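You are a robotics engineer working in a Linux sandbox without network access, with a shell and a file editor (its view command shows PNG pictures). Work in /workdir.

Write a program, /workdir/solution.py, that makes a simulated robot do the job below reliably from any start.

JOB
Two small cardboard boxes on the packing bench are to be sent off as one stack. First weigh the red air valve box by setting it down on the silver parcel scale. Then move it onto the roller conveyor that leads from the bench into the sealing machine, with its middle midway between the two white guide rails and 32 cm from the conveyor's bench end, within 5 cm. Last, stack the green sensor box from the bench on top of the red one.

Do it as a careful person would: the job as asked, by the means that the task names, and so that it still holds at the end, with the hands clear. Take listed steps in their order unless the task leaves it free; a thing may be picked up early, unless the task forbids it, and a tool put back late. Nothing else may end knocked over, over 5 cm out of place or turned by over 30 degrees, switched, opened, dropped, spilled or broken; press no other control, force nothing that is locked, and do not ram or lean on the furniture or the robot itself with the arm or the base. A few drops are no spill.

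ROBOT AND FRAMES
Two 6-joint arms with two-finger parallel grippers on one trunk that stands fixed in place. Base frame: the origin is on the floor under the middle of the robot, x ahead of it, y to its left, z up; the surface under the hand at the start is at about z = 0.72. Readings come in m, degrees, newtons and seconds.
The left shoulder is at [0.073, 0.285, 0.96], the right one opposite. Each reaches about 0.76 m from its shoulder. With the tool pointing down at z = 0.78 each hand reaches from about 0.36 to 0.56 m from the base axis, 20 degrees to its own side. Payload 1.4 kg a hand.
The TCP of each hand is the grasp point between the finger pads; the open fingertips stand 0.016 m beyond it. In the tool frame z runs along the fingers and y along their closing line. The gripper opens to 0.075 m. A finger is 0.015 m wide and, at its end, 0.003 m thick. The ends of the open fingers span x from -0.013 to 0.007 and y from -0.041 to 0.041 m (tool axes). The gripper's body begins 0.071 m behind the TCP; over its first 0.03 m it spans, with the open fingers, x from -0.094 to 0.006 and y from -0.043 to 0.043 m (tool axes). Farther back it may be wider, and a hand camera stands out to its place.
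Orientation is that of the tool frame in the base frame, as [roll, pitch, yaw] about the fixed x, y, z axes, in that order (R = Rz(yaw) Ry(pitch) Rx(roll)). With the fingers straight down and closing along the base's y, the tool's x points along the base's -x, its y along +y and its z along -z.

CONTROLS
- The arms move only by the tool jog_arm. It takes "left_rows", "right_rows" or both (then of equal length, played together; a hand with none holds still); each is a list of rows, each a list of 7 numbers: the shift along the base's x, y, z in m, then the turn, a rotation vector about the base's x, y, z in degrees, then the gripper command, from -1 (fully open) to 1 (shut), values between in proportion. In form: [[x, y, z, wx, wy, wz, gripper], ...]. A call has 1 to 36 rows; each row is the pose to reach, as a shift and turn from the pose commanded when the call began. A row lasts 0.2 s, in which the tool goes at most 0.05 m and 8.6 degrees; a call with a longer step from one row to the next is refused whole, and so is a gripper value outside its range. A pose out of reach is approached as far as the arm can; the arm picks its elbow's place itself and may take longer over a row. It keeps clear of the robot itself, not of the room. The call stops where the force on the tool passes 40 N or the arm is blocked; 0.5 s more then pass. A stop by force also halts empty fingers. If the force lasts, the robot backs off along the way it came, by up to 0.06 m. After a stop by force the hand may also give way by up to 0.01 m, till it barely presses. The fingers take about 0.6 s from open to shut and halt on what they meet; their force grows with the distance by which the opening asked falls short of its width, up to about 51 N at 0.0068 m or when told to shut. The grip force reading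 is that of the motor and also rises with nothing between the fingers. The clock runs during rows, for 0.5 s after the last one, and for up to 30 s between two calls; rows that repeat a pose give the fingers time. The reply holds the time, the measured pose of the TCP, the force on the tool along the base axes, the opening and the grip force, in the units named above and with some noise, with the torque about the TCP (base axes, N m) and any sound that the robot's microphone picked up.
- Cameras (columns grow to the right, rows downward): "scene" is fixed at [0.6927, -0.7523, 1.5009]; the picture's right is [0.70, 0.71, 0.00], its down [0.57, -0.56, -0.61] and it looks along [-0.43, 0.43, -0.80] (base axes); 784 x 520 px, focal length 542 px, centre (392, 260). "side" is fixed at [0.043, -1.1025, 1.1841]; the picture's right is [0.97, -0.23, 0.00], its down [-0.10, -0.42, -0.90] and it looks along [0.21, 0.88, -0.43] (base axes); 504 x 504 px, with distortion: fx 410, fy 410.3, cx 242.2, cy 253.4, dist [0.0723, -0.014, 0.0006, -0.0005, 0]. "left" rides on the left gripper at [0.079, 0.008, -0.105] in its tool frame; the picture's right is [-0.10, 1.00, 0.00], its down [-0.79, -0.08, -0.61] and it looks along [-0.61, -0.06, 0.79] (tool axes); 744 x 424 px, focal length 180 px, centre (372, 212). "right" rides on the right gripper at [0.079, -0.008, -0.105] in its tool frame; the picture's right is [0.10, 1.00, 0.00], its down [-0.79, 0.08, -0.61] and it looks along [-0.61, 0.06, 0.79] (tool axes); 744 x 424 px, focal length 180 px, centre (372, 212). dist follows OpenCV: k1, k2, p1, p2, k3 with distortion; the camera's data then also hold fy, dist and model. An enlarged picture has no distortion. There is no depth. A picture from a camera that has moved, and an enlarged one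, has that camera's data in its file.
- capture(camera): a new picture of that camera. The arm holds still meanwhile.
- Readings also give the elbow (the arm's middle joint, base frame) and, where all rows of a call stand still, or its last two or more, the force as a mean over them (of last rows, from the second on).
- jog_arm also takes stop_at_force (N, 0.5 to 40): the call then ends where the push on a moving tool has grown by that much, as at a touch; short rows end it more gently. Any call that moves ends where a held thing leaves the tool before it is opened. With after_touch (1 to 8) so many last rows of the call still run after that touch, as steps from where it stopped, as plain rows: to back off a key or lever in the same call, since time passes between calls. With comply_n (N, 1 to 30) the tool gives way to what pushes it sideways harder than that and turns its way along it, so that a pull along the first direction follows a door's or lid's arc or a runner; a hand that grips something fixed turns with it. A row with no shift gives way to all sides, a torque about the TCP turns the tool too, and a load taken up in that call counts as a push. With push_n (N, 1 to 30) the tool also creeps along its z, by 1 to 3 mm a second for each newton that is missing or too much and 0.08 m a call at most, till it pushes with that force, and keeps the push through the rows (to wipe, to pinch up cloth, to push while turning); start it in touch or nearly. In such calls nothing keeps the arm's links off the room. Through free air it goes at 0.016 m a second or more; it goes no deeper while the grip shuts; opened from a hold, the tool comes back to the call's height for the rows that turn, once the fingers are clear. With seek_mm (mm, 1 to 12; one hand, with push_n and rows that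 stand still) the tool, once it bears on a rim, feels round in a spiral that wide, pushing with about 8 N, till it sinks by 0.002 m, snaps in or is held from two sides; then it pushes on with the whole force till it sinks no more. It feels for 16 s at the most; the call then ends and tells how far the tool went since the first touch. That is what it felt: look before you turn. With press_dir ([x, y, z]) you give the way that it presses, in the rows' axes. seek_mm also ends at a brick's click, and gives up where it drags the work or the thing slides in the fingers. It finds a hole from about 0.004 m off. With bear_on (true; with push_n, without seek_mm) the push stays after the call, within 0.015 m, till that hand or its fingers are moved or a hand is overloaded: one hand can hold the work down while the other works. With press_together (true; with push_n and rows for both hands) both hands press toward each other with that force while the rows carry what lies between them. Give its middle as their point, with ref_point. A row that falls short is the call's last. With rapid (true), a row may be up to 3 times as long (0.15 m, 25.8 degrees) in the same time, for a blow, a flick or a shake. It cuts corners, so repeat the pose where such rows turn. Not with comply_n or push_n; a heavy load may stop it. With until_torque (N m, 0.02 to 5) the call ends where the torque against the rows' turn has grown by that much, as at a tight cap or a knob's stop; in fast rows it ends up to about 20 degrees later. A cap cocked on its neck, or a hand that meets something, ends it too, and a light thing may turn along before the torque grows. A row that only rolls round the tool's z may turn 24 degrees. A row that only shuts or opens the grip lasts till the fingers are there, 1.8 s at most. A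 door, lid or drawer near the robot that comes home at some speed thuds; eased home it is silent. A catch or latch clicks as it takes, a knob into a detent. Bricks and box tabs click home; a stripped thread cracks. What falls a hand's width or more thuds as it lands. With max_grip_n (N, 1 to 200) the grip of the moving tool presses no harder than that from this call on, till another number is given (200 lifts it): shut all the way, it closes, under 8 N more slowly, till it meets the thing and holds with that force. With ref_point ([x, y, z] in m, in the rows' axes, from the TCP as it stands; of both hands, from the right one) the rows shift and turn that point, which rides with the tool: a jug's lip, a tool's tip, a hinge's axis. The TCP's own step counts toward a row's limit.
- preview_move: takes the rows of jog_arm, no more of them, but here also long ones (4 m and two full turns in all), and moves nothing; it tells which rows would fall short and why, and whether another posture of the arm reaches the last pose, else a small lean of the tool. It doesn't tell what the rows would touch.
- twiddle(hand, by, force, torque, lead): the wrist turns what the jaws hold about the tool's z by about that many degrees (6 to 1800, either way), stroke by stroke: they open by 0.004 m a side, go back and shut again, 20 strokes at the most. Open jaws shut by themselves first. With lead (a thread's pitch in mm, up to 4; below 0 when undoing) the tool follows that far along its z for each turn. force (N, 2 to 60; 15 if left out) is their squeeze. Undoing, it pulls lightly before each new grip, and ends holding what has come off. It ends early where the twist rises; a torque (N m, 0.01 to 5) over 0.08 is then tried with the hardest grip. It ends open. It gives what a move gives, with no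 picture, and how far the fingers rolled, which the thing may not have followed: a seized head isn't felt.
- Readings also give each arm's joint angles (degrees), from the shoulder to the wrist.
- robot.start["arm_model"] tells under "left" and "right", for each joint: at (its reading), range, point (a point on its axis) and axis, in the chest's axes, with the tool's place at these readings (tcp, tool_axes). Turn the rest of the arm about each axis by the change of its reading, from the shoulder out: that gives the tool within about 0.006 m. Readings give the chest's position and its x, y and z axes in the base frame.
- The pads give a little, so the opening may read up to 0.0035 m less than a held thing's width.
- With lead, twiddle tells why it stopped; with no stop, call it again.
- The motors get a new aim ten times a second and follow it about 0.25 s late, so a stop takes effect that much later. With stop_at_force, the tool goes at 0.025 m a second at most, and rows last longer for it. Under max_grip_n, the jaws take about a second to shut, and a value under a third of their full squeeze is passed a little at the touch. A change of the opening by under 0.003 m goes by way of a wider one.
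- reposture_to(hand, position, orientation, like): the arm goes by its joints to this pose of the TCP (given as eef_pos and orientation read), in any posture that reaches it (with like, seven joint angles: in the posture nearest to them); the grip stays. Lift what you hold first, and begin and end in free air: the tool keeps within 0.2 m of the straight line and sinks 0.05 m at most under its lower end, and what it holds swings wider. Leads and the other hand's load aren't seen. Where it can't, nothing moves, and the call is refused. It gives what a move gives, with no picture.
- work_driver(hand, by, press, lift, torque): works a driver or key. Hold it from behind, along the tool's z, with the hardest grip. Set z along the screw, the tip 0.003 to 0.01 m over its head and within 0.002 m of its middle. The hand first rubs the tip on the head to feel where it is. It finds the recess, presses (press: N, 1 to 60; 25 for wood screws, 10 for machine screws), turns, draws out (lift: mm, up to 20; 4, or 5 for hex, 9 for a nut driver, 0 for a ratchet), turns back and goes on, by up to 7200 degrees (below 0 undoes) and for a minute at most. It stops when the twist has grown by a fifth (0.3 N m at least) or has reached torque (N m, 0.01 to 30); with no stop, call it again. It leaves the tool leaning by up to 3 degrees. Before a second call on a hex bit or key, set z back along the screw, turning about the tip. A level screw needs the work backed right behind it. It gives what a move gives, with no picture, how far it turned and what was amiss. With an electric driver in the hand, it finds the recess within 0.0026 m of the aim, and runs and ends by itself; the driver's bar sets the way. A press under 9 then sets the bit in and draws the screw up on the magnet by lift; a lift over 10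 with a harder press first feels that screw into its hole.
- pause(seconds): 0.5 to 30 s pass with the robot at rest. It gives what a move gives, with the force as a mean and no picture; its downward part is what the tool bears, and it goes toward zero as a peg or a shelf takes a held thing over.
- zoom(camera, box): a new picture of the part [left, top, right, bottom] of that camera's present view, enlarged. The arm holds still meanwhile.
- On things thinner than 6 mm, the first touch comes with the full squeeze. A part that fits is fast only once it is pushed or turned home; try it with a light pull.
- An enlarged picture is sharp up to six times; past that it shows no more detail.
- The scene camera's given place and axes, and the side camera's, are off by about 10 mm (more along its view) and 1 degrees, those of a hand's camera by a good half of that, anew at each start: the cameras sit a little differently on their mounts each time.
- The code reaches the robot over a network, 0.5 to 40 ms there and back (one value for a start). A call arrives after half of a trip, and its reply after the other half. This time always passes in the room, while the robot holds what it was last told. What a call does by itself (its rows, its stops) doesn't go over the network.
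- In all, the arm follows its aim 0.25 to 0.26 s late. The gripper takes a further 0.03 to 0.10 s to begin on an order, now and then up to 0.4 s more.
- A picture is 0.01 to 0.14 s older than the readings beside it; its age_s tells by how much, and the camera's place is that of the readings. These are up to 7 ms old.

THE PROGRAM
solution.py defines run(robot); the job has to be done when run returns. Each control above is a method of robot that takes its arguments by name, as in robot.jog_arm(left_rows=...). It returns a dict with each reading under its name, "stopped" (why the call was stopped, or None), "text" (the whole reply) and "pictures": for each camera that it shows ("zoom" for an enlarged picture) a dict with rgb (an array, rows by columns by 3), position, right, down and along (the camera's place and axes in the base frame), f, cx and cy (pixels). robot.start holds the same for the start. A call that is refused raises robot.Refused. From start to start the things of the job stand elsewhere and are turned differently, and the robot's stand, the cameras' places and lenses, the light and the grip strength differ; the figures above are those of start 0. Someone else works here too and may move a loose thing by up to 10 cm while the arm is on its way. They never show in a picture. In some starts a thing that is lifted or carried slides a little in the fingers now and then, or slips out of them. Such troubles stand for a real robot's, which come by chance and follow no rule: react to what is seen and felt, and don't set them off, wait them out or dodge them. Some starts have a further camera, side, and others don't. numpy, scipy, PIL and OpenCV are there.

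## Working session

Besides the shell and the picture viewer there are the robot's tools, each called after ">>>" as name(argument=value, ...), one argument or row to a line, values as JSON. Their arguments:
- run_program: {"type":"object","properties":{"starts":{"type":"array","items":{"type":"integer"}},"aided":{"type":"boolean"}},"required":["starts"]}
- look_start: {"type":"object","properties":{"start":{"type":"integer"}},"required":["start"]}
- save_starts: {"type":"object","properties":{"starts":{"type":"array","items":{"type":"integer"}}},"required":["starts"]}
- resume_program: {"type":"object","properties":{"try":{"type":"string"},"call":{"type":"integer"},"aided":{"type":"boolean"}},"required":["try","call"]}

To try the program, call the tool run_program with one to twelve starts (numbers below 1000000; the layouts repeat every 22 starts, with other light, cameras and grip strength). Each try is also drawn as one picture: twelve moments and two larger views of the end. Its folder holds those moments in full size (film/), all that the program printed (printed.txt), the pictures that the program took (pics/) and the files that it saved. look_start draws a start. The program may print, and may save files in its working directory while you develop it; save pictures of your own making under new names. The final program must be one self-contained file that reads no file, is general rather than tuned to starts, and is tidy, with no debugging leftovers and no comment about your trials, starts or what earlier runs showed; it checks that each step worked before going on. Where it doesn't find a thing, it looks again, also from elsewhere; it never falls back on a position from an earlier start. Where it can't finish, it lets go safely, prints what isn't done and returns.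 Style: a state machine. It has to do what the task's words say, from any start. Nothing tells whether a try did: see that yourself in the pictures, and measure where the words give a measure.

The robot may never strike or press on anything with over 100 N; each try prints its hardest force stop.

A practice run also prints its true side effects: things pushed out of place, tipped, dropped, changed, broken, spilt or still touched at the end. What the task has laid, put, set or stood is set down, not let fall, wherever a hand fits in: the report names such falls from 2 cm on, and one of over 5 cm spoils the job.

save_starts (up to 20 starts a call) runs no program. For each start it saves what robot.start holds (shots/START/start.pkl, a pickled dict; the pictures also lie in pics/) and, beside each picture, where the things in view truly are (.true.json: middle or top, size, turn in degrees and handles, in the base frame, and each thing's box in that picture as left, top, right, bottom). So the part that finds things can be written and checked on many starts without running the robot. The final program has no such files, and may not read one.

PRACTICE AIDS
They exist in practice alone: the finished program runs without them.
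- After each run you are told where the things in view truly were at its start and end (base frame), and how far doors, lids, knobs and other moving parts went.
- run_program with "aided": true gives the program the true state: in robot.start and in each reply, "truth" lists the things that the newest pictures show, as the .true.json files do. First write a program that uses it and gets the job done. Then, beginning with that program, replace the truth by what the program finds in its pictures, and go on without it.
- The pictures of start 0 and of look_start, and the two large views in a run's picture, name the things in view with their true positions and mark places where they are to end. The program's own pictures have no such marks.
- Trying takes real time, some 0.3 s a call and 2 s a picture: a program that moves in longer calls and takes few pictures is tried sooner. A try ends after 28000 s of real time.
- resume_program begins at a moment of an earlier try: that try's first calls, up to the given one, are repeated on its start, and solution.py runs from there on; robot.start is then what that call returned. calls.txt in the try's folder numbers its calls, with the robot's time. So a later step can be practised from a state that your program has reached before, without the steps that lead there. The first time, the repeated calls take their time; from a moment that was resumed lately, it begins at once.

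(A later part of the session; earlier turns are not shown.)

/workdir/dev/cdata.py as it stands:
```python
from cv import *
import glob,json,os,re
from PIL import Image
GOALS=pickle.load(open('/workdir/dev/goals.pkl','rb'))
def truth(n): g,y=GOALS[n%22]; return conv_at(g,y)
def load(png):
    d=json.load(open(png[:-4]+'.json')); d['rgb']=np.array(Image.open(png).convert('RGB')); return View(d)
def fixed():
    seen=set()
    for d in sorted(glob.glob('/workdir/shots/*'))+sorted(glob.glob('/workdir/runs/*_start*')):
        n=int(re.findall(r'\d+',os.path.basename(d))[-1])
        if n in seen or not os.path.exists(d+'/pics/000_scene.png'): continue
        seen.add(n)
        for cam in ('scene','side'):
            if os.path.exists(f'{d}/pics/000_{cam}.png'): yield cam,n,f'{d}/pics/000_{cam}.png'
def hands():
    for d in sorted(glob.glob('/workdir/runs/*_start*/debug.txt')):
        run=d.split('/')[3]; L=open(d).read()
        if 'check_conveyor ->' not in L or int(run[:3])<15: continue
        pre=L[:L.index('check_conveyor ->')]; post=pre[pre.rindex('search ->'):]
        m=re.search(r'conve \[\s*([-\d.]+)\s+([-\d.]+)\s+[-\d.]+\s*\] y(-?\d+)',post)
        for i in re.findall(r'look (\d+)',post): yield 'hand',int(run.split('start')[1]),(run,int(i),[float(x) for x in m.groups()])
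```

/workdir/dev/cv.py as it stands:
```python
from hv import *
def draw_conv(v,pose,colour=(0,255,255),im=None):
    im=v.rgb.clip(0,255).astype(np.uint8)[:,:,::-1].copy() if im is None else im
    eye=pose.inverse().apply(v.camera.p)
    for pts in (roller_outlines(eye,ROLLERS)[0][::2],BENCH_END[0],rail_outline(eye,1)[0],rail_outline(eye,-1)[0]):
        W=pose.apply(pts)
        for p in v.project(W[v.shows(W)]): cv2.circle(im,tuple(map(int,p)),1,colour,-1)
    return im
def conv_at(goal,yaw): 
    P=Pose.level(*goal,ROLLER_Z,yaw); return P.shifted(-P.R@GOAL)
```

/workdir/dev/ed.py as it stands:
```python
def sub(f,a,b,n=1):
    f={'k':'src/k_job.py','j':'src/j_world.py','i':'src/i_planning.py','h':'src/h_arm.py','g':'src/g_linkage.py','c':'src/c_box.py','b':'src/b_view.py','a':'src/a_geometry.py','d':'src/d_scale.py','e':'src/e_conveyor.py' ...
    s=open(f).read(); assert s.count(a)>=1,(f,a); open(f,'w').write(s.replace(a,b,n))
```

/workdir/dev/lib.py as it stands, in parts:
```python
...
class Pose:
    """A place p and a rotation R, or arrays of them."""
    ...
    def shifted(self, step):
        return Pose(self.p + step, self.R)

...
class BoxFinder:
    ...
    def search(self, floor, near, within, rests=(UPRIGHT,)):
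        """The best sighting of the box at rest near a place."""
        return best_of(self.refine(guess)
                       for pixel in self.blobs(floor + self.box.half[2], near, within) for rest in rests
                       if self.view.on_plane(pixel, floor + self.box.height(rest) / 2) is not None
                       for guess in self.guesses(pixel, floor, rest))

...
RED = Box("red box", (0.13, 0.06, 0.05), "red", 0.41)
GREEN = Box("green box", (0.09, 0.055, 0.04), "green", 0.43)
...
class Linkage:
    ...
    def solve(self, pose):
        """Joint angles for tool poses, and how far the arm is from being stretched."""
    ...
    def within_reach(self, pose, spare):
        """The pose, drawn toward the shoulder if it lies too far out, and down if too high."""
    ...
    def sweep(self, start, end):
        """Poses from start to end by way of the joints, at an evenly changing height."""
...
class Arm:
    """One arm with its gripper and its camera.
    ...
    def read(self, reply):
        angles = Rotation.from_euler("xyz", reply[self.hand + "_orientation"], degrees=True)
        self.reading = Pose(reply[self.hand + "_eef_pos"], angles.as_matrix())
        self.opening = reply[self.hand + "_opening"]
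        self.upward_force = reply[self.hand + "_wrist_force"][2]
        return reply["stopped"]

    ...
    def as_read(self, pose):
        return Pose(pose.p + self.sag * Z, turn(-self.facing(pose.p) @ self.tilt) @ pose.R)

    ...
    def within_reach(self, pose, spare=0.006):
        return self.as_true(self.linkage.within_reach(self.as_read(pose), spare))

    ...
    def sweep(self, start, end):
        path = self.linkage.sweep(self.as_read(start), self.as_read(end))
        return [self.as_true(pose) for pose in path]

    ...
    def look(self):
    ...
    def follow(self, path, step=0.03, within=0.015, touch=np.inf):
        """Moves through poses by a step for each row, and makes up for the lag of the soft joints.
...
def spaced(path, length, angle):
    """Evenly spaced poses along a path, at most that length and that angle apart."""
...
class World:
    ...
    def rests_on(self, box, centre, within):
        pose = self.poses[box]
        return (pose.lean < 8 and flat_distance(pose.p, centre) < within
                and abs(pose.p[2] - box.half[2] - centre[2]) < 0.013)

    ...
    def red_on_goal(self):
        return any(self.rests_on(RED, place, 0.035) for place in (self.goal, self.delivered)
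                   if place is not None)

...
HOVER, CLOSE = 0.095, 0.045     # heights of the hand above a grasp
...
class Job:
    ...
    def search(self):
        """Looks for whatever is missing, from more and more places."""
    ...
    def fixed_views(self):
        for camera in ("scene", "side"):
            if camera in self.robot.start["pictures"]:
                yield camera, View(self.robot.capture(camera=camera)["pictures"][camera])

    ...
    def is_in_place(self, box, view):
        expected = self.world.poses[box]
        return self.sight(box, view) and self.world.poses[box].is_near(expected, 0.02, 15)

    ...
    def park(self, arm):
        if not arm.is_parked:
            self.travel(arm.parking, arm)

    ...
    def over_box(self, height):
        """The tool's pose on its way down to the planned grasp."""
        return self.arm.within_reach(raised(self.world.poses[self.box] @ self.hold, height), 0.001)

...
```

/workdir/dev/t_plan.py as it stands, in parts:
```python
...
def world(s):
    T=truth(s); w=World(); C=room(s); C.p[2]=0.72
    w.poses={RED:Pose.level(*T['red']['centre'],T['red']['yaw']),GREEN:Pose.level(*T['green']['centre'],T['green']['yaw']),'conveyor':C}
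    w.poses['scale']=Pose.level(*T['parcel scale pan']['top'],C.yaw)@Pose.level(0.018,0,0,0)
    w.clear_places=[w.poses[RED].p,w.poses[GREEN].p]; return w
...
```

```bash
cd /workdir && cat > dev/t_g2.py <<'E'
from cdata import *
np.set_printoptions(precision=1)
num=lambda s:np.array([float(x) for x in re.findall(r'-?\d+\.?\d*',s)])
rows=[]
for d in sorted(glob.glob('runs/0*_start*/debug.txt')):
    run=d.split('/')[1]
    if int(run[:3])<int(sys.argv[1]): continue
    L=open(d).read().split('\n'); V=pickle.load(open(f'runs/{run}/views.pkl','rb'))
    for i,l in enumerate(L):
        if not l.startswith('approach -> align'): continue
        j=i+1; offs=[]; jogs=[]; end=None; f0=None
        while j<len(L):
            s=L[j]
            if ' look ' in s: vi=int(re.search(r'look (\d+)',s)[1])
            if 'sight True' in s:
                p=num(re.search(r'\[(.*?)\]',s)[1]); tp,tR=V[vi]['tool']; offs.append((tR.T@(p-tp*1000))[1]); name=s.split()[2][:3]
                if end=='grasp': break
            if ' jog ' in s:
                F=num(re.search(r'F \[(.*?)\]',s)[1])[2]
                if end=='grasp': jogs.append((num(re.search(r'p \[(.*?)\]',s)[1])[2],F-f0))
                else: f0=F
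            if s.startswith('align ->'):
                end=s.split()[2]; n=len(offs)
                if end!='grasp': break
            elif '->' in s: end=s[:30]; break
            j+=1
        print(run,name,end,'offsets',np.array(offs),'z',[round(z) for z,_ in jogs],'dF',np.array([f for _,f in jogs]))
E
sed -i '1a import sys' dev/t_g2.py; python dev/t_g2.py 38
```

```text
038_start1043 red grasp offsets [-0.5  0.9] z [749] dF [0.6]
038_start1043 red grasp offsets [ 5.5  1.4 -0.8] z [764, 766, 764, 763] dF [-0.2 -1.8 -2.4 -2.7]
038_start1043 gre grasp offsets [5.  4.  1.5 2.3] z [746] dF [0.1]
038_start1050 red grasp offsets [-1.   0.9] z [734] dF [-0.5]
038_start1050 red grasp offsets [-3.5  0.6] z [769, 770] dF [ 1.6 -1.1]
038_start1050 gre grasp offsets [3.3 1.7] z [761] dF [1.2]
038_start1070 red grasp offsets [1.5 2.1] z [748] dF [-0.1]
038_start1070 red grasp offsets [ 1.2 -0.1] z [763] dF [-0.6]
038_start1070 gre grasp offsets [ 0.9 -0.2] z [747, 744] dF [ 1.  -2.2]
038_start1082 red grasp offsets [-5.4 -5.  -8.9 -4.4] z [744, 742, 744] dF [ 0.4 -1.3 -2.3]
038_start1082 red grasp offsets [-2.  -3.4] z [764] dF [1.]
038_start1082 gre grasp offsets [-2.7  0.5 -1.4] z [752, 752, 752] dF [2.5 2.7 1.8]
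038_start1091 red grasp offsets [1.5 3.8] z [754] dF [-2.]
038_start1091 red grasp offsets [-2.6 -0.1] z [777, 776, 775] dF [ 2.1  1.9 -0.6]
038_start1091 gre grasp offsets [ 2.3 -0.7] z [748, 744, 744, 742] dF [-0.7 -1.9 -2.6 -4.4]
038_start1091 gre grasp offsets [ 4.9 -2.   0. ] z [757] dF [2.2]
038_start1094 red grasp offsets [ 1.4 -0.3] z [737, 734] dF [0.7 2.3]
038_start1094 red grasp offsets [-2.9  0.6] z [771] dF [1.5]
038_start1094 red grasp offsets [0.9 1.7] z [774, 769, 769, 771] dF [ 2.2  2.   1.6 -0.4]
038_start1094 red grasp offsets [-1.8  1.6] z [772] dF [3.3]
038_start1094 gre grasp offsets [-1.3 -1.4] z [746, 743] dF [-1.3  0.1]
038_start1094 gre grasp offsets [3.1 0.7] z [761] dF [1.7]
038_start1112 red grasp offsets [-7.9 -3.7 -3.6 -3.3] z [747] dF [0.]
038_start1112 red grasp offsets [-0.2  1.7] z [746] dF [0.]
038_start1112 red grasp offsets [ 3.9  0.8 -2.7] z [779, 766, 762, 764] dF [ 3.3  2.  -1.4 -2.2]
038_start1112 gre grasp offsets [-0.7 -1.9] z [752, 746] dF [0.8 0.6]
038_start1112 gre grasp offsets [-15.5  -1.4  -0.7] z [754, 747] dF [1.7 1.7]
038_start1112 gre grasp offsets [-3.1  1.1] z [752, 744, 746, 746] dF [ 1.   1.3  0.2 -0.5]
038_start1119 red grasp offsets [ 0.4 -1.1] z [742, 742] dF [2.6 0.6]
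038_start1119 red grasp offsets [2.1 1.7] z [762] dF [0.6]
038_start1119 gre grasp offsets [-0.8 -1.6] z [745] dF [0.6]
```

```bash
cd /workdir && for r in 038_start1082 038_start1112; do echo == $r; grep -A22 -B2 -m1 "^approach -> align" runs/$r/debug.txt | sed 's/  */ /g' | cut -c1-150; done; grep -m1 -o "right hand out of reach.*" runs/038_start1119/debug.txt; cat runs/038_start1119/calls.txt | sed -n 60,63p
```

```text
== 038_start1082
 #8 look 2 r fq0.99
 sight True red b [ 420.7 -290.9 747. ] y95 l0 q [93.6 98.7] tilt [1.8 0.8 0. ] sag 0.4
approach -> align hold [-0. 0. -0.] [180. 0. 0.]
 #9 jog r 3 p [ 416.9 -290.5 819.9] F [-5.6 0.4 0.4] o 75.1 0.1 
 #10 jog r 2 p [ 421.9 -291.1 809.1] F [-4. 0.8 2.2] o 75.1 0.1 
 #11 jog r 2 p [ 423. -290.7 794.3] F [ 0.2 -0.4 3.6] o 75.1 0.0 
 #12 look 3 r fq0.99
 sight True red b [ 419.2 -292.5 747. ] y95 l0 q [96.2 96.2] tilt [ 2.1 -0.6 0. ] sag -1.7
 #13 jog r 3 p [ 412. -291. 810.4] F [-0.6 0.7 -3.8] o 75.1 0.0 
 #14 jog r 1 p [ 422.9 -292.7 809.2] F [ 1.1 0. -0.1] o 75.1 0.0 
 #15 jog r 2 p [ 422.2 -292.8 797.3] F [0. 0.1 2.2] o 75.1 0.0 
 #16 look 4 r fq0.99
 sight True red b [ 419.4 -292.6 747. ] y95 l0 q [97. 97.] tilt [ 2.1 -0.9 0. ] sag -1.7
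 #17 jog r 3 p [ 411.8 -292.2 809.6] F [-1.7 -0.1 -2.5] o 75.1 0.0 
 #18 jog r 1 p [ 420.2 -292.3 808.9] F [-1.5 -0.1 -1. ] o 75.1 0.2 
 #19 jog r 2 p [ 426.1 -293.3 798.1] F [ 0.2 -0.3 1.7] o 75.1 0.1 
 #20 look 5 r fq0.99
 sight True red b [ 419.2 -292. 747. ] y95 l0 q [96.7 96.7] tilt [ 2.1 -1. 0. ] sag -2.0
align -> grasp 
 #21 jog r 9 p [ 417. -292.3 743.7] F [-0.9 0.6 2.1] o 75.1 0.2 
 #22 jog r 1 p [ 415.7 -291.8 741.7] F [-0.2 0.4 0.4] o 75.1 0.0 
 #23 jog r 1 p [ 419.7 -291.2 744.4] F [ 0.7 -1. -0.6] o 75.1 0.1 
 #24 look 6 r fq0.99
 sight True red b [ 415.8 -290.7 747. ] y95 l0 q [98.8 98.8] tilt [ 2.3 -0.1 0. ] sag -1.3
 #25 jog r 3 p [ 418.8 -291.6 744.3] F [-0.5 -0.1 -0.1] o 60.8 26.7 
== 038_start1112
 #7 look 1 r fq0.96
 sight True red b [ 491.8 -247.6 747. ] y112 l0 q [85.8 99.9] tilt [-0.9 -1. 0. ] sag 2.4
approach -> align hold [-0. 0. 1.7] [180. 0. 10.]
 #8 jog r 3 p [ 493.2 -255. 824.3] F [-6.6 -0.3 0.3] o 75.1 0.0 
 #9 jog r 2 p [ 492.5 -252.3 812.2] F [-5.6 -0.3 0.1] o 75.1 0.1 
 #10 jog r 2 p [ 499.1 -252.4 798.9] F [ 3.1 -0.5 1.2] o 75.1 0.1 
 #11 look 2 r fq0.96
 sight True red b [ 488.6 -247. 747. ] y112 l0 q [95.7 95.7] tilt [-0.3 -2.2 0. ] sag -0.3
 #12 jog r 3 p [ 484.3 -252.2 809. ] F [-1.1 -0.7 -1.8] o 75.1 0.1 
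 #13 jog r 2 p [ 493. -252.7 812.2] F [ 6.3 -0.7 -1.6] o 75.1 0.1 
 #14 jog r 2 p [ 494.2 -251.2 799.9] F [ 4.2 -1. -0.2] o 75.1 0.0 
 #15 look 3 r fq0.96
 sight True red b [ 489.2 -246.7 747. ] y112 l0 q [95.8 95.8] tilt [-0.3 -3.4 0. ] sag 0.3
 #16 jog r 3 p [ 488.7 -251.8 821.6] F [-1.9 -0.7 0. ] o 75.1 0.1 
 #17 jog r 2 p [ 493.7 -253.7 813.7] F [ 2.1 -0.7 -0.1] o 75.1 0.1 
 #18 jog r 3 p [ 494.3 -251.6 797.1] F [0. 0.1 1.6] o 75.1 0.1 
 #19 look 4 r fq0.96
 sight True red b [ 488.4 -246.2 747. ] y112 l0 q [95.9 95.9] tilt [-0.1 -3.1 0. ] sag -0.7
align -> grasp 
 #20 jog r 9 p [ 488.2 -246.9 747.3] F [ 0.6 -0.1 1.6] o 75.1 0.1 
 #21 look 5 r fq0.96
 sight True red b [ 484.5 -247.8 747. ] y112 l0 q [99.5 99.5] tilt [ 0. -1.6 0. ] sag -0.0
 #22 jog r 3 p [ 486.7 -246.7 744.7] F [-2.5 -0.1 1.6] o 60.9 25.8 
 #23 jog r 3 p [ 478.7 -247.3 767.1] F [-0.8 0.3 -5. ] o 60.9 25.7 
 #24 jog r 1 p [ 487.6 -247. 786.2] F [ 1.9 -0.6 -5.7] o 60.9 25.5 
right hand out of reach, appro:row 3 (row 3: joint 4 at its end (1 is at the shoulder); short by 0.033 m and 0.']
60 76.8 s capture
61 78.0 s jog_arm
62 79.5 s pause
63 80.6 s jog_arm
```

```bash
cd /workdir && cat > dev/t_park.py <<'E'
from cdata import *
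np.set_printoptions(precision=1)
V=pickle.load(open('runs/038_start1119/views.pkl','rb'))
class R: start=pickle.load(open('shots/19/start.pkl','rb'))
print(R.start['arm_model']['right']['range'],R.start['arm_model']['right']['at'])
arm=Arm(R,'right',0); arm.tilt=np.array([0.9,-2.1,0]); arm.sag=0.0085
start=Pose(*V[14]['tool']); arm.reading=arm.as_read(start)
first,last=(arm.within_reach(p.shifted((0.99-p.p[2])*Z)) for p in (start,arm.parking))
path=[first,*arm.sweep(first,last),arm.parking]
for p in [arm.reading]+spaced([arm.reading]+[arm.as_read(p) for p in path],0.04,8):
    j,s=arm.linkage.solve(p); print(p.p*1000,j,round(s*1000))
E
python dev/t_park.py; python - <<'E'
import json,glob
for f in sorted(glob.glob('/workdir/runs/038_start1119/*')): print(f)
E
```

```text
[[-148.0, 173.0], [-88.0, 118.0], [0.0, 0.0], [2.0, 175.0], [-88.0, 88.0], [2.0, 178.0], [-118.0, 118.0]] [-16.89, 1.16, 0.0, 96.05, 82.96, 89.71, -17.36]
[   3.5 -678.7  852.2] [-108.2   40.1   82.8   73.8   53.9 -111.7] 91
[   3.5 -678.7  890.6] [-108.2   37.7   77.8   81.2   53.9 -111.7] 79
[   3.5 -678.7  928.9] [-108.2   36.4   71.1   89.2   53.9 -111.7] 63
[   3.5 -678.7  967.2] [-108.2   36.5   62.2   98.    53.9 -111.7] 45
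[   5.6 -675.1  992.8] [-108.1   36.5   56.3  103.9   54.  -111.5] 35
[  16.7 -655.8  961.6] [-106.9   30.4   73.    93.4   54.7 -110.5] 67
[  27.9 -636.5  930.5] [-105.7   26.4   86.    84.5   55.4 -109.2] 99
[  47.5 -606.3  938.2] [-102.8   19.7   93.4   83.7   56.8 -106.3] 120
[  82.8 -617.6  938.5] [-94.6  22.7  88.6  83.9  59.1 -97.7] 106
[ 120.8 -620.1  938.5] [-86.4  24.9  85.1  83.9  61.6 -89.2] 97
[ 144.7 -596.5  946.3] [-80.5  21.2  88.3  83.6  63.6 -83.1] 105
[ 179.  -591.   948.5] [-73.   22.9  85.2  83.8  65.9 -75.4] 97
[ 210.3 -571.9  948.5] [-65.3  22.5  85.7  82.7  68.5 -67.4] 98
[ 232.9 -544.2  958.5] [-58.2  20.1  86.8  83.1  70.9 -60. ] 101
[ 252.3 -513.8  967. ] [-50.8  17.6  88.2  83.2  73.4 -52.4] 105
[ 268.6 -479.8  969. ] [-42.8  14.9  91.2  81.8  76.1 -44.2] 113
[ 279.8 -446.4  980.2] [-35.1  12.3  91.9  82.7  78.8 -36.2] 115
[ 287.  -411.2  988.5] [-27.    9.5  93.3  83.   81.5 -27.9] 119
[ 289.6 -375.2  995.9] [-18.5   6.7  94.8  83.2  84.4 -19.1] 124
[ 287.4 -337.7  998.5] [-9.3  3.5 97.5 82.4 87.5 -9.6] 132
[ 279.9 -300.2  998.5] [  0.6   0.2 100.7  81.2  90.9   0.6] 141
/workdir/runs/038_start1119/calls.txt
/workdir/runs/038_start1119/debug.txt
/workdir/runs/038_start1119/film
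/workdir/runs/038_start1119/film.png
/workdir/runs/038_start1119/pics
/workdir/runs/038_start1119/printed.txt
/workdir/runs/038_start1119/solution.py
/workdir/runs/038_start1119/views.pkl
```

```bash
cd /workdir && cat > /tmp/e2.py <<'E'
import sys; sys.path.insert(0,'dev')
from ed import sub
sub('g','''                return options[feasible.argmax()]
        return pose
''','''                return options[feasible.argmax()]
        return options[0]
''')
sub('k','''            for above in (0.03, 0.015, 0.0):    # always downward, so that the joints lag alike
                arm.follow([self.over_box(CLOSE + above)], 0.01, 0.02)
            if not self.is_in_place(self.box, arm.look()):
                return self.back_off
''','''            for height in (HOVER, 0.08, 0.065, 0.055, CLOSE):   # one way, so the joints lag alike
                arm.follow([self.over_box(height)], 0.01, 0.02)
                if height < 0.07 and not self.is_in_place(self.box, arm.look()):
                    return self.back_off
''')
sub('k','''        if self.destination == "conveyor" and world.rests_on(RED, world.goal, 0.035):
            return self.check_delivery
        return self.choose
''','''        return self.choose
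''')
sub('k','''        elif world.red_on_goal():
            self.box, self.destination = GREEN, RED
''','''        elif world.red_on_goal() and world.delivered is None:
            return self.check_delivery
        elif world.red_on_goal():
            self.box, self.destination = GREEN, RED
''')
sub('k','''            self.box, self.destination = RED, "conveyor"
''','''            self.box, self.destination, world.delivered = RED, "conveyor", None
''')
sub('k','''        self.park(self.arm)
        world.delivered = place - RED.half[2] * Z
        for _, view in self.fixed_views() if self.visits["check_delivery"] < 3 else ():
''','''        is_settled = self.visits["check_delivery"] > 3      # then the hand's camera has the last word
        if not is_settled:
            self.park(self.arm)
        world.delivered = place - RED.half[2] * Z
        for _, view in () if is_settled else self.fixed_views():
''')
E
python /tmp/e2.py; sh dev/build.sh debug; awk 'length>104' dev/lib.py; python dev/t_park.py | head -8; sed -n '/def check_delivery/,/def recover/p' src/k_job.py
```

```text
[[-148.0, 173.0], [-88.0, 118.0], [0.0, 0.0], [2.0, 175.0], [-88.0, 88.0], [2.0, 178.0], [-118.0, 118.0]] [-16.89, 1.16, 0.0, 96.05, 82.96, 89.71, -17.36]
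[   3.5 -678.7  852.2] [-108.2   40.1   82.8   73.8   53.9 -111.7] 91
[  35.9 -673.3  865.7] [-102.7   37.6   83.2   75.1   55.8 -106. ] 92
[  73.5 -663.1  874.4] [-95.9  35.3  84.6  75.2  58.1 -99. ] 95
[ 109.7 -648.9  883.3] [-89.   32.8  86.   75.3  60.5 -91.9] 99
[ 143.9 -630.6  892.4] [-81.9  30.3  87.4  75.4  62.9 -84.6] 103
[ 175.8 -608.4  901.7] [-74.7  27.8  89.   75.4  65.3 -77.1] 107
[ 204.7 -582.6  911.2] [-67.3  25.1  90.6  75.5  67.8 -69.5] 112
    def check_delivery(self):
        """Measures the red box's place again, in a fixed camera's picture of it and the conveyor."""
        world, place = self.world, self.world.poses[RED].p
        is_settled = self.visits["check_delivery"] > 3      # then the hand's camera has the last word
        if not is_settled:
            self.park(self.arm)
        world.delivered = place - RED.half[2] * Z
        for _, view in () if is_settled else self.fixed_views():
            red = self.find_near(RED, view, place, 0.06)
            conveyor = refine_conveyor(view, world.poses["conveyor"])
            if red.quality < LIKELY or conveyor.quality < 0.6:
                continue
            if flat_distance(red.pose.p, conveyor.pose.apply(GOAL)) < 0.035:
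                break
            seen = conveyor.pose.shifted(place - red.pose.p)
            world.poses["conveyor"], world.delivered = world.settled("conveyor", seen), None
            return self.check_conveyor
        return self.choose

    def recover(self):
```

>>> run_program(
  starts=[1112,1119,1082,1105,1051,1056,1088,1058],
)

```text
start 1112: the program ran to its end; ended at 183 s after 153 calls; force stops 0; side effects: none; picture: runs/039_start1112/film.png
truly, at the start (base frame, m): parts pack middle [0.485, -0.245, 0.747], turned 114.0 degrees; parcel scale pan top [0.562, -0.482, 0.74], turned 90.0 degrees; infeed conveyor top [0.125, -0.586, 0.72], turned 90.0 degrees; parts pack middle [0.683, -0.16, 0.742], turned -72.0 degrees; measuring jug middle [0.55, 0.13, 0.794], turned 70.0 degrees; parcel scale middle [0.58, -0.482, 0.731], turned 90.0 degrees; second infeed roller middle [0.347, -0.618, 0.698], turned to 0.0 degrees (shut 0.0, open 360.0); third infeed roller middle [0.285, -0.618, 0.698], turned to 0.0 degrees (shut 0.0, open 360.0); first infeed roller middle [0.408, -0.618, 0.698], turned to 0.0 degrees (shut 0.0, open 360.0); fourth infeed roller middle [0.224, -0.618, 0.698], turned to 0.0 degrees (shut 0.0, open 360.0); fifth infeed roller middle [0.162, -0.618, 0.698], turned to 0.0 degrees (shut 0.0, open 360.0); parcel scale tare button middle [0.666, -0.427, 0.741], slid to -0.0 (shut 0.0, open 0.002)
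truly, at the end (base frame, m): parts pack middle [0.131, -0.589, 0.745], turned 1.0 degrees; parcel scale pan top [0.562, -0.482, 0.74], turned 90.0 degrees; infeed conveyor top [0.125, -0.586, 0.72], turned 90.0 degrees; parts pack middle [0.133, -0.592, 0.79], turned 179.0 degrees; pen pot middle [0.53, 0.54, 0.771], turned 90.0 degrees; parcel scale middle [0.58, -0.482, 0.731], turned 90.0 degrees; third infeed roller middle [0.285, -0.618, 0.698], turned to 0.0 degrees (shut 0.0, open 360.0); fourth infeed roller middle [0.224, -0.618, 0.698], turned to 0.0 degrees (shut 0.0, open 360.0); second infeed roller middle [0.347, -0.618, 0.698], turned to 0.0 degrees (shut 0.0, open 360.0)
truly, parts that move: second infeed roller turns from 0 (shut) to 360 (open) degrees: 0 at the start, 0 to 0 on the way, 0 at the end; third infeed roller turns from 0 (shut) to 360 (open) degrees: 0 at the start, 0 to 0 on the way, 0 at the end; first infeed roller turns from 0 (shut) to 360 (open) degrees: 0 at the start, 0 to 0 on the way, 0 at the end; fourth infeed roller turns from 0 (shut) to 360 (open) degrees: 0 at the start, 0 to 0 on the way, 0 at the end; fifth infeed roller turns from 0 (shut) to 360 (open) degrees: 0 at the start, 0 to 0 on the way, 0 at the end; parcel scale tare button slides from 0 (shut) to 2 (open) mm: -0 at the start, -0 to -0 on the way, -0 at the end; sixth infeed roller turns from 0 (shut) to 360 (open) degrees: 0 at the start, 0 to 0 on the way, 0 at the end; seventh infeed roller turns from 0 (shut) to 360 (open) degrees: 0 at the start, 0 to 0 on the way, 0 at the end
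The red box is weighed.
Done: the red box is weighed and lies on the conveyor, with the green box on top.

start 1119: the program ran to its end; ended at 127 s after 104 calls; force stops 0; side effects: none; picture: runs/039_start1119/film.png
truly, at the start (base frame, m): parts pack middle [0.429, -0.418, 0.747], turned 27.0 degrees; parcel scale pan top [0.515, -0.65, 0.74], turned 90.0 degrees; infeed conveyor top [0.025, -0.686, 0.72], turned 90.0 degrees; parts pack middle [0.57, -0.306, 0.742], turned -54.0 degrees; measuring jug middle [0.45, 0.03, 0.794], turned 70.0 degrees; fourth infeed roller middle [0.124, -0.718, 0.698], turned to 0.0 degrees (shut 0.0, open 360.0); third infeed roller middle [0.185, -0.718, 0.698], turned to 0.0 degrees (shut 0.0, open 360.0); fifth infeed roller middle [0.062, -0.718, 0.698], turned to 0.0 degrees (shut 0.0, open 360.0); second infeed roller middle [0.247, -0.718, 0.698], turned to 0.0 degrees (shut 0.0, open 360.0); sixth infeed roller middle [0.001, -0.718, 0.698], turned to 0.0 degrees (shut 0.0, open 360.0); first infeed roller middle [0.308, -0.718, 0.698], turned to 0.0 degrees (shut 0.0, open 360.0); seventh infeed roller middle [-0.061, -0.718, 0.698], turned to 0.0 degrees (shut 0.0, open 360.0); eighth infeed roller middle [-0.122, -0.718, 0.698], turned to 0.0 degrees (shut 0.0, open 360.0)
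truly, at the end (base frame, m): parts pack middle [0.024, -0.69, 0.745], turned -3.0 degrees; parcel scale pan top [0.515, -0.65, 0.74], turned 90.0 degrees; infeed conveyor top [0.025, -0.686, 0.72], turned 90.0 degrees; parts pack middle [0.027, -0.685, 0.79], turned 177.0 degrees; pen pot middle [0.43, 0.44, 0.771], turned 90.0 degrees; spray bottle trigger middle [0.596, 0.407, 0.947], turned to -0.0 degrees (shut 0.0, open 20.0); spray bottle middle [0.63, 0.42, 0.857], turned 20.0 degrees; measuring jug middle [0.45, 0.03, 0.794], turned 70.0 degrees
truly, parts that move: fourth infeed roller turns from 0 (shut) to 360 (open) degrees: 0 at the start, 0 to 0 on the way, 0 at the end; third infeed roller turns from 0 (shut) to 360 (open) degrees: 0 at the start, 0 to 0 on the way, 0 at the end; fifth infeed roller turns from 0 (shut) to 360 (open) degrees: 0 at the start, 0 to 0 on the way, -0 at the end; second infeed roller turns from 0 (shut) to 360 (open) degrees: 0 at the start, 0 to 0 on the way, 0 at the end; sixth infeed roller turns from 0 (shut) to 360 (open) degrees: 0 at the start, 0 to 0 on the way, -0 at the end; first infeed roller turns from 0 (shut) to 360 (open) degrees: 0 at the start, 0 to 0 on the way, 0 at the end; seventh infeed roller turns from 0 (shut) to 360 (open) degrees: 0 at the start, 0 to 0 on the way, 0 at the end; eighth infeed roller turns from 0 (shut) to 360 (open) degrees: 0 at the start, 0 to 0 on the way, 0 at the end
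The red box is weighed.
Done: the red box is weighed and lies on the conveyor, with the green box on top.

start 1082: the program ran to its end; ended at 124 s after 101 calls; force stops 0; side effects: none; picture: runs/039_start1082/film.png
truly, at the start (base frame, m): parts pack middle [0.417, -0.289, 0.747], turned 93.0 degrees; parcel scale pan top [0.423, -0.5, 0.74], turned 90.0 degrees; infeed conveyor top [0.025, -0.536, 0.72], turned 90.0 degrees; parts pack middle [0.548, -0.278, 0.742], turned 168.0 degrees; measuring jug middle [0.45, 0.18, 0.794], turned 70.0 degrees; parcel scale middle [0.441, -0.5, 0.731], turned 90.0 degrees; second infeed roller middle [0.247, -0.568, 0.698], turned to 0.0 degrees (shut 0.0, open 360.0); first infeed roller middle [0.308, -0.568, 0.698], turned to 0.0 degrees (shut 0.0, open 360.0); third infeed roller middle [0.185, -0.568, 0.698], turned to 0.0 degrees (shut 0.0, open 360.0); parcel scale tare button middle [0.527, -0.445, 0.741], slid to -0.0 (shut 0.0, open 0.002); fourth infeed roller middle [0.124, -0.568, 0.698], turned to 0.0 degrees (shut 0.0, open 360.0); fifth infeed roller middle [0.062, -0.568, 0.698], turned to 0.0 degrees (shut 0.0, open 360.0)
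truly, at the end (base frame, m): parts pack middle [0.032, -0.541, 0.745], turned -1.0 degrees; parcel scale pan top [0.423, -0.5, 0.74], turned 90.0 degrees; parts pack middle [0.034, -0.549, 0.79], turned -1.0 degrees; pen pot middle [0.43, 0.59, 0.771], turned 90.0 degrees; measuring jug middle [0.45, 0.18, 0.794], turned 70.0 degrees; parcel scale middle [0.441, -0.5, 0.731], turned 90.0 degrees; spray bottle trigger middle [0.595, 0.558, 0.947], turned to -0.0 degrees (shut 0.0, open 20.0); parcel scale tare button middle [0.527, -0.445, 0.741], slid to -0.0 (shut 0.0, open 0.002); first infeed roller middle [0.308, -0.568, 0.698], turned to 0.0 degrees (shut 0.0, open 360.0); second infeed roller middle [0.247, -0.568, 0.698], turned to 0.0 degrees (shut 0.0, open 360.0); third infeed roller middle [0.185, -0.568, 0.698], turned to 0.0 degrees (shut 0.0, open 360.0); fourth infeed roller middle [0.124, -0.568, 0.698], turned to 0.0 degrees (shut 0.0, open 360.0); spray bottle middle [0.63, 0.57, 0.857], turned 20.0 degrees
truly, parts that move: second infeed roller turns from 0 (shut) to 360 (open) degrees: 0 at the start, 0 to 0 on the way, 0 at the end; first infeed roller turns from 0 (shut) to 360 (open) degrees: 0 at the start, 0 to 0 on the way, 0 at the end; third infeed roller turns from 0 (shut) to 360 (open) degrees: 0 at the start, 0 to 0 on the way, 0 at the end; parcel scale tare button slides from 0 (shut) to 2 (open) mm: -0 at the start, -0 to -0 on the way, -0 at the end; fourth infeed roller turns from 0 (shut) to 360 (open) degrees: 0 at the start, 0 to 0 on the way, 0 at the end; fifth infeed roller turns from 0 (shut) to 360 (open) degrees: 0 at the start, 0 to 0 on the way, -0 at the end; spray bottle trigger turns from 0 (shut) to 20 (open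) degrees: -0 at the start, -0 to -0 on the way, -0 at the end; sixth infeed roller turns from 0 (shut) to 360 (open) degrees: 0 at the start, 0 to 0 on the way, -0 at the end
The red box is weighed.
Done: the red box is weighed and lies on the conveyor, with the green box on top.

start 1105: the program ran to its end; ended at 155 s after 126 calls; force stops 0; side effects: none; picture: runs/039_start1105/film.png
truly, at the start (base frame, m): parts pack middle [0.383, 0.222, 0.747], turned -16.0 degrees; parcel scale pan top [0.569, 0.312, 0.74], turned 180.0 degrees; infeed conveyor top [0.536, -0.125, 0.72], turned 180.0 degrees; parts pack middle [0.314, 0.389, 0.742], turned -97.0 degrees; plain side flap of box a-twelve middle [0.125, 0.66, 1.025], turned to -5.0 degrees (shut 90.0, open -10.0); parcel scale tare button middle [0.514, 0.416, 0.741], slid to -0.0 (shut 0.0, open 0.002); third infeed roller middle [0.568, 0.035, 0.698], turned to 0.0 degrees (shut 0.0, open 360.0); fourth infeed roller middle [0.568, -0.027, 0.698], turned to 0.0 degrees (shut 0.0, open 360.0); sealed parcel middle [0.53, 0.6, 0.772], turned -177.0 degrees; second infeed roller middle [0.568, 0.096, 0.698], turned to 0.0 degrees (shut 0.0, open 360.0); fifth infeed roller middle [0.568, -0.088, 0.698], turned to 0.0 degrees (shut 0.0, open 360.0); parcel scale middle [0.569, 0.33, 0.731], turned 180.0 degrees; first infeed roller middle [0.568, 0.158, 0.698], turned to 0.0 degrees (shut 0.0, open 360.0); sixth infeed roller middle [0.568, -0.15, 0.698], turned to 0.0 degrees (shut 0.0, open 360.0); far end flap of box a-twelve middle [0.363, 0.823, 1.023], turned to -3.0 degrees (shut 90.0, open -10.0); seventh infeed roller middle [0.568, -0.211, 0.698], turned to 0.0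 degrees (shut 0.0, open 360.0)
truly, at the end (base frame, m): parts pack middle [0.538, -0.122, 0.745], turned 121.0 degrees; parcel scale pan top [0.569, 0.312, 0.74], turned 180.0 degrees; infeed conveyor top [0.536, -0.125, 0.72], turned 180.0 degrees; parts pack middle [0.543, -0.125, 0.79], turned 121.0 degrees; plain side flap of box a-twelve middle [0.125, 0.66, 1.025], turned to -5.0 degrees (shut 90.0, open -10.0); flap kicker middle [0.527, -0.512, 1.141], turned to -0.0 degrees (shut 0.0, open 92.0); parcel scale tare button middle [0.514, 0.416, 0.741], slid to -0.0 (shut 0.0, open 0.002); sealed parcel middle [0.53, 0.6, 0.772], turned -177.0 degrees; near end flap of the unmarked box middle [0.536, -0.607, 0.949], turned to 86.7 degrees (shut 90.0, open -10.0); eighth infeed roller middle [0.568, -0.272, 0.698], turned to 0.0 degrees (shut 0.0, open 360.0); ninth infeed roller middle [0.568, -0.334, 0.698], turned to 0.0 degrees (shut 0.0, open 360.0); parcel scale middle [0.569, 0.33, 0.731], turned 180.0 degrees; seventh infeed roller middle [0.568, -0.211, 0.698], turned to 0.0 degrees (shut 0.0, open 360.0); tenth infeed roller middle [0.568, -0.395, 0.698], turned to 0.0 degrees (shut 0.0, open 360.0); far end flap of box a-twelve middle [0.363, 0.823, 1.023], turned to -3.0 degrees (shut 90.0, open -10.0); sixth infeed roller middle [0.568, -0.15, 0.698], turned to 0.0 degrees (shut 0.0, open 360.0)
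truly, parts that move: plain side flap of box a-twelve turns from 90 (shut) to -10 (open) degrees: -5 at the start, -5 to -5 on the way, -5 at the end; parcel scale tare button slides from 0 (shut) to 2 (open) mm: -0 at the start, -0 to -0 on the way, -0 at the end; third infeed roller turns from 0 (shut) to 360 (open) degrees: 0 at the start, 0 to 0 on the way, 0 at the end; fourth infeed roller turns from 0 (shut) to 360 (open) degrees: 0 at the start, 0 to 0 on the way, 0 at the end; second infeed roller turns from 0 (shut) to 360 (open) degrees: 0 at the start, 0 to 0 on the way, 0 at the end; fifth infeed roller turns from 0 (shut) to 360 (open) degrees: 0 at the start, 0 to 0 on the way, 0 at the end; first infeed roller turns from 0 (shut) to 360 (open) degrees: 0 at the start, 0 to 0 on the way, 0 at the end; sixth infeed roller turns from 0 (shut) to 360 (open) degrees: 0 at the start, 0 to 0 on the way, 0 at the end
grasp: the hand is empty
The red box has left the hand.
The red box is weighed.
approach: the arm fell short
Done: the red box is weighed and lies on the conveyor, with the green box on top.

start 1051: the program ran to its end; ended at 114 s after 93 calls; force stops 0; side effects: none; picture: runs/039_start1051/film.png
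truly, at the start (base frame, m): parts pack middle [0.498, -0.182, 0.747], turned -75.0 degrees; parcel scale pan top [0.529, -0.45, 0.74], turned 90.0 degrees; infeed conveyor top [0.125, -0.487, 0.72], turned 90.0 degrees; parts pack middle [0.612, -0.213, 0.742], turned 23.0 degrees; second infeed roller middle [0.347, -0.518, 0.698], turned to 0.0 degrees (shut 0.0, open 360.0); third infeed roller middle [0.285, -0.518, 0.698], turned to 0.0 degrees (shut 0.0, open 360.0); first infeed roller middle [0.408, -0.518, 0.698], turned to 0.0 degrees (shut 0.0, open 360.0); parcel scale middle [0.547, -0.45, 0.731], turned 90.0 degrees; fourth infeed roller middle [0.224, -0.518, 0.698], turned to 0.0 degrees (shut 0.0, open 360.0); fifth infeed roller middle [0.162, -0.518, 0.698], turned to 0.0 degrees (shut 0.0, open 360.0); parcel scale tare button middle [0.633, -0.395, 0.741], slid to -0.0 (shut 0.0, open 0.002); sixth infeed roller middle [0.101, -0.518, 0.698], turned to 0.0 degrees (shut 0.0, open 360.0); measuring jug middle [0.55, 0.23, 0.794], turned 70.0 degrees; seventh infeed roller middle [0.039, -0.518, 0.698], turned to 0.0 degrees (shut 0.0, open 360.0)
truly, at the end (base frame, m): parts pack middle [0.132, -0.502, 0.745], turned 179.0 degrees; parcel scale pan top [0.529, -0.45, 0.74], turned 90.0 degrees; infeed conveyor top [0.125, -0.487, 0.72], turned 90.0 degrees; parts pack middle [0.131, -0.502, 0.79], turned -1.0 degrees; third infeed roller middle [0.285, -0.518, 0.698], turned to 0.0 degrees (shut 0.0, open 360.0); fourth infeed roller middle [0.224, -0.518, 0.698], turned to 0.0 degrees (shut 0.0, open 360.0); second infeed roller middle [0.347, -0.518, 0.698], turned to 0.0 degrees (shut 0.0, open 360.0); fifth infeed roller middle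 [0.162, -0.518, 0.698], turned to -0.0 degrees (shut 0.0, open 360.0); first infeed roller middle [0.408, -0.518, 0.698], turned to 0.0 degrees (shut 0.0, open 360.0); measuring jug middle [0.55, 0.23, 0.794], turned 70.0 degrees; parcel scale middle [0.547, -0.45, 0.731], turned 90.0 degrees; sixth infeed roller middle [0.101, -0.518, 0.698], turned to 0.0 degrees (shut 0.0, open 360.0); pen pot middle [0.53, 0.64, 0.771], turned 90.0 degrees; seventh infeed roller middle [0.039, -0.518, 0.698], turned to 0.0 degrees (shut 0.0, open 360.0); parcel scale tare button middle [0.633, -0.395, 0.741], slid to -0.0 (shut 0.0, open 0.002)
truly, parts that move: second infeed roller turns from 0 (shut) to 360 (open) degrees: 0 at the start, 0 to 0 on the way, 0 at the end; third infeed roller turns from 0 (shut) to 360 (open) degrees: 0 at the start, 0 to 0 on the way, 0 at the end; first infeed roller turns from 0 (shut) to 360 (open) degrees: 0 at the start, 0 to 0 on the way, 0 at the end; fourth infeed roller turns from 0 (shut) to 360 (open) degrees: 0 at the start, 0 to 0 on the way, 0 at the end; fifth infeed roller turns from 0 (shut) to 360 (open) degrees: 0 at the start, 0 to 0 on the way, -0 at the end; parcel scale tare button slides from 0 (shut) to 2 (open) mm: -0 at the start, -0 to -0 on the way, -0 at the end; sixth infeed roller turns from 0 (shut) to 360 (open) degrees: 0 at the start, 0 to 0 on the way, 0 at the end; seventh infeed roller turns from 0 (shut) to 360 (open) degrees: 0 at the start, 0 to 0 on the way, 0 at the end
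The red box is weighed.
Done: the red box is weighed and lies on the conveyor, with the green box on top.

start 1056: the program ran to its end; ended at 120 s after 98 calls; force stops 0; side effects: none; picture: runs/039_start1056/film.png
truly, at the start (base frame, m): parts pack middle [0.392, -0.288, 0.747], turned 16.0 degrees; parcel scale pan top [0.462, -0.533, 0.74], turned 90.0 degrees; infeed conveyor top [0.025, -0.537, 0.72], turned 90.0 degrees; parts pack middle [0.614, -0.358, 0.742], turned -100.0 degrees; measuring jug middle [0.45, 0.18, 0.794], turned 70.0 degrees; parcel scale middle [0.48, -0.533, 0.731], turned 90.0 degrees; first infeed roller middle [0.308, -0.568, 0.698], turned to 0.0 degrees (shut 0.0, open 360.0); second infeed roller middle [0.247, -0.568, 0.698], turned to 0.0 degrees (shut 0.0, open 360.0); parcel scale tare button middle [0.566, -0.478, 0.741], slid to -0.0 (shut 0.0, open 0.002); third infeed roller middle [0.185, -0.568, 0.698], turned to 0.0 degrees (shut 0.0, open 360.0); fourth infeed roller middle [0.124, -0.568, 0.698], turned to 0.0 degrees (shut 0.0, open 360.0); fifth infeed roller middle [0.062, -0.568, 0.698], turned to 0.0 degrees (shut 0.0, open 360.0)
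truly, at the end (base frame, m): parts pack middle [0.03, -0.54, 0.745], turned 0.0 degrees; parcel scale pan top [0.462, -0.533, 0.74], turned 90.0 degrees; infeed conveyor top [0.025, -0.537, 0.72], turned 90.0 degrees; parts pack middle [0.029, -0.543, 0.79], turned -2.0 degrees; pen pot middle [0.43, 0.59, 0.771], turned 90.0 degrees; measuring jug middle [0.45, 0.18, 0.794], turned 70.0 degrees; spray bottle trigger middle [0.596, 0.557, 0.947], turned to -0.0 degrees (shut 0.0, open 20.0); first infeed roller middle [0.308, -0.568, 0.698], turned to 0.0 degrees (shut 0.0, open 360.0); second infeed roller middle [0.247, -0.568, 0.698], turned to 0.0 degrees (shut 0.0, open 360.0); parcel scale middle [0.48, -0.533, 0.731], turned 90.0 degrees; third infeed roller middle [0.185, -0.568, 0.698], turned to 0.0 degrees (shut 0.0, open 360.0); parcel scale tare button middle [0.566, -0.478, 0.741], slid to -0.0 (shut 0.0, open 0.002); fourth infeed roller middle [0.124, -0.568, 0.698], turned to 0.0 degrees (shut 0.0, open 360.0); spray bottle middle [0.63, 0.57, 0.857], turned 20.0 degrees
truly, parts that move: first infeed roller turns from 0 (shut) to 360 (open) degrees: 0 at the start, 0 to 0 on the way, 0 at the end; second infeed roller turns from 0 (shut) to 360 (open) degrees: 0 at the start, 0 to 0 on the way, 0 at the end; parcel scale tare button slides from 0 (shut) to 2 (open) mm: -0 at the start, -0 to -0 on the way, -0 at the end; third infeed roller turns from 0 (shut) to 360 (open) degrees: 0 at the start, 0 to 0 on the way, 0 at the end; fourth infeed roller turns from 0 (shut) to 360 (open) degrees: 0 at the start, 0 to 0 on the way, 0 at the end; fifth infeed roller turns from 0 (shut) to 360 (open) degrees: 0 at the start, 0 to 0 on the way, 0 at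 the end; spray bottle trigger turns from 0 (shut) to 20 (open) degrees: -0 at the start, -0 to -0 on the way, -0 at the end; sixth infeed roller turns from 0 (shut) to 360 (open) degrees: 0 at the start, 0 to 0 on the way, 0 at the end
The red box is weighed.
Done: the red box is weighed and lies on the conveyor, with the green box on top.

start 1088: the program ran to its end; ended at 119 s after 99 calls; force stops 0; side effects: none; picture: runs/039_start1088/film.png
truly, at the start (base frame, m): parts pack middle [0.478, -0.267, 0.747], turned -65.0 degrees; parcel scale pan top [0.562, -0.457, 0.74], turned 90.0 degrees; infeed conveyor top [0.125, -0.536, 0.72], turned 90.0 degrees; parts pack middle [0.661, -0.25, 0.742], turned -166.0 degrees; third infeed roller middle [0.285, -0.568, 0.698], turned to 0.0 degrees (shut 0.0, open 360.0); second infeed roller middle [0.347, -0.568, 0.698], turned to 0.0 degrees (shut 0.0, open 360.0); fourth infeed roller middle [0.224, -0.568, 0.698], turned to 0.0 degrees (shut 0.0, open 360.0); first infeed roller middle [0.408, -0.568, 0.698], turned to 0.0 degrees (shut 0.0, open 360.0); fifth infeed roller middle [0.162, -0.568, 0.698], turned to 0.0 degrees (shut 0.0, open 360.0); measuring jug middle [0.55, 0.18, 0.794], turned 70.0 degrees; sixth infeed roller middle [0.101, -0.568, 0.698], turned to 0.0 degrees (shut 0.0, open 360.0); parcel scale middle [0.58, -0.457, 0.731], turned 90.0 degrees; seventh infeed roller middle [0.039, -0.568, 0.698], turned to 0.0 degrees (shut 0.0, open 360.0); parcel scale tare button middle [0.666, -0.402, 0.741], slid to -0.0 (shut 0.0, open 0.002); eighth infeed roller middle [-0.022, -0.568, 0.698], turned to 0.0 degrees (shut 0.0, open 360.0)
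truly, at the end (base frame, m): parts pack middle [0.132, -0.535, 0.745], turned -178.0 degrees; parcel scale pan top [0.562, -0.457, 0.74], turned 90.0 degrees; infeed conveyor top [0.125, -0.536, 0.72], turned 90.0 degrees; parts pack middle [0.13, -0.534, 0.79], turned -179.0 degrees; third infeed roller middle [0.285, -0.568, 0.698], turned to 0.0 degrees (shut 0.0, open 360.0); fourth infeed roller middle [0.224, -0.568, 0.698], turned to 0.0 degrees (shut 0.0, open 360.0); pen pot middle [0.53, 0.59, 0.771], turned 90.0 degrees; second infeed roller middle [0.347, -0.568, 0.698], turned to 0.0 degrees (shut 0.0, open 360.0); fifth infeed roller middle [0.162, -0.568, 0.698], turned to -0.0 degrees (shut 0.0, open 360.0); first infeed roller middle [0.408, -0.568, 0.698], turned to 0.0 degrees (shut 0.0, open 360.0); measuring jug middle [0.55, 0.18, 0.794], turned 70.0 degrees; parcel scale middle [0.58, -0.457, 0.731], turned 90.0 degrees; sixth infeed roller middle [0.101, -0.568, 0.698], turned to -0.0 degrees (shut 0.0, open 360.0)
truly, parts that move: third infeed roller turns from 0 (shut) to 360 (open) degrees: 0 at the start, 0 to 0 on the way, 0 at the end; second infeed roller turns from 0 (shut) to 360 (open) degrees: 0 at the start, 0 to 0 on the way, 0 at the end; fourth infeed roller turns from 0 (shut) to 360 (open) degrees: 0 at the start, 0 to 0 on the way, 0 at the end; first infeed roller turns from 0 (shut) to 360 (open) degrees: 0 at the start, 0 to 0 on the way, 0 at the end; fifth infeed roller turns from 0 (shut) to 360 (open) degrees: 0 at the start, 0 to 0 on the way, -0 at the end; sixth infeed roller turns from 0 (shut) to 360 (open) degrees: 0 at the start, 0 to 0 on the way, -0 at the end; seventh infeed roller turns from 0 (shut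) to 360 (open) degrees: 0 at the start, 0 to 0 on the way, 0 at the end; parcel scale tare button slides from 0 (shut) to 2 (open) mm: -0 at the start, -0 to -0 on the way, -0 at the end
The red box is weighed.
Done: the red box is weighed and lies on the conveyor, with the green box on top.

start 1058: the program ran to its end; ended at 170 s after 130 calls; force stops 0; side effects: none; picture: runs/039_start1058/film.png
truly, at the start (base frame, m): parts pack middle [0.564, -0.245, 0.747], turned 109.0 degrees; parcel scale pan top [0.549, -0.5, 0.74], turned 90.0 degrees; infeed conveyor top [0.075, -0.537, 0.72], turned 90.0 degrees; parts pack middle [0.726, -0.233, 0.742], turned 56.0 degrees; first infeed roller middle [0.358, -0.568, 0.698], turned to 0.0 degrees (shut 0.0, open 360.0); second infeed roller middle [0.297, -0.568, 0.698], turned to 0.0 degrees (shut 0.0, open 360.0); third infeed roller middle [0.235, -0.568, 0.698], turned to 0.0 degrees (shut 0.0, open 360.0); measuring jug middle [0.5, 0.18, 0.794], turned 70.0 degrees; parcel scale middle [0.567, -0.5, 0.731], turned 90.0 degrees; fourth infeed roller middle [0.174, -0.568, 0.698], turned to 0.0 degrees (shut 0.0, open 360.0); fifth infeed roller middle [0.112, -0.568, 0.698], turned to 0.0 degrees (shut 0.0, open 360.0); parcel scale tare button middle [0.653, -0.445, 0.741], slid to -0.0 (shut 0.0, open 0.002); sixth infeed roller middle [0.051, -0.568, 0.698], turned to 0.0 degrees (shut 0.0, open 360.0); seventh infeed roller middle [-0.011, -0.568, 0.698], turned to 0.0 degrees (shut 0.0, open 360.0)
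truly, at the end (base frame, m): parts pack middle [0.082, -0.534, 0.745], turned 180.0 degrees; parcel scale pan top [0.549, -0.5, 0.74], turned 90.0 degrees; parts pack middle [0.082, -0.533, 0.79], turned -1.0 degrees; pen pot middle [0.48, 0.59, 0.771], turned 90.0 degrees; measuring jug middle [0.5, 0.18, 0.794], turned 70.0 degrees; second infeed roller middle [0.297, -0.568, 0.698], turned to 0.0 degrees (shut 0.0, open 360.0); third infeed roller middle [0.235, -0.568, 0.698], turned to 0.0 degrees (shut 0.0, open 360.0); first infeed roller middle [0.358, -0.568, 0.698], turned to 0.0 degrees (shut 0.0, open 360.0); fourth infeed roller middle [0.174, -0.568, 0.698], turned to 0.0 degrees (shut 0.0, open 360.0); spray bottle trigger middle [0.646, 0.557, 0.947], turned to -0.0 degrees (shut 0.0, open 20.0); fifth infeed roller middle [0.112, -0.568, 0.698], turned to -0.1 degrees (shut 0.0, open 360.0); parcel scale middle [0.567, -0.5, 0.731], turned 90.0 degrees
truly, parts that move: first infeed roller turns from 0 (shut) to 360 (open) degrees: 0 at the start, 0 to 0 on the way, 0 at the end; second infeed roller turns from 0 (shut) to 360 (open) degrees: 0 at the start, 0 to 0 on the way, 0 at the end; third infeed roller turns from 0 (shut) to 360 (open) degrees: 0 at the start, 0 to 0 on the way, 0 at the end; fourth infeed roller turns from 0 (shut) to 360 (open) degrees: 0 at the start, 0 to 0 on the way, 0 at the end; fifth infeed roller turns from 0 (shut) to 360 (open) degrees: 0 at the start, -0.1 to 0 on the way, -0.1 at the end; parcel scale tare button slides from 0 (shut) to 2 (open) mm: -0 at the start, -0 to -0 on the way, -0 at the end; sixth infeed roller turns from 0 (shut) to 360 (open) degrees: 0 at the start, 0 to 0 on the way, -0 at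 the end; seventh infeed roller turns from 0 (shut) to 360 (open) degrees: 0 at the start, 0 to 0 on the way, 0 at the end
The red box is weighed.
Done: the red box is weighed and lies on the conveyor, with the green box on top.
```

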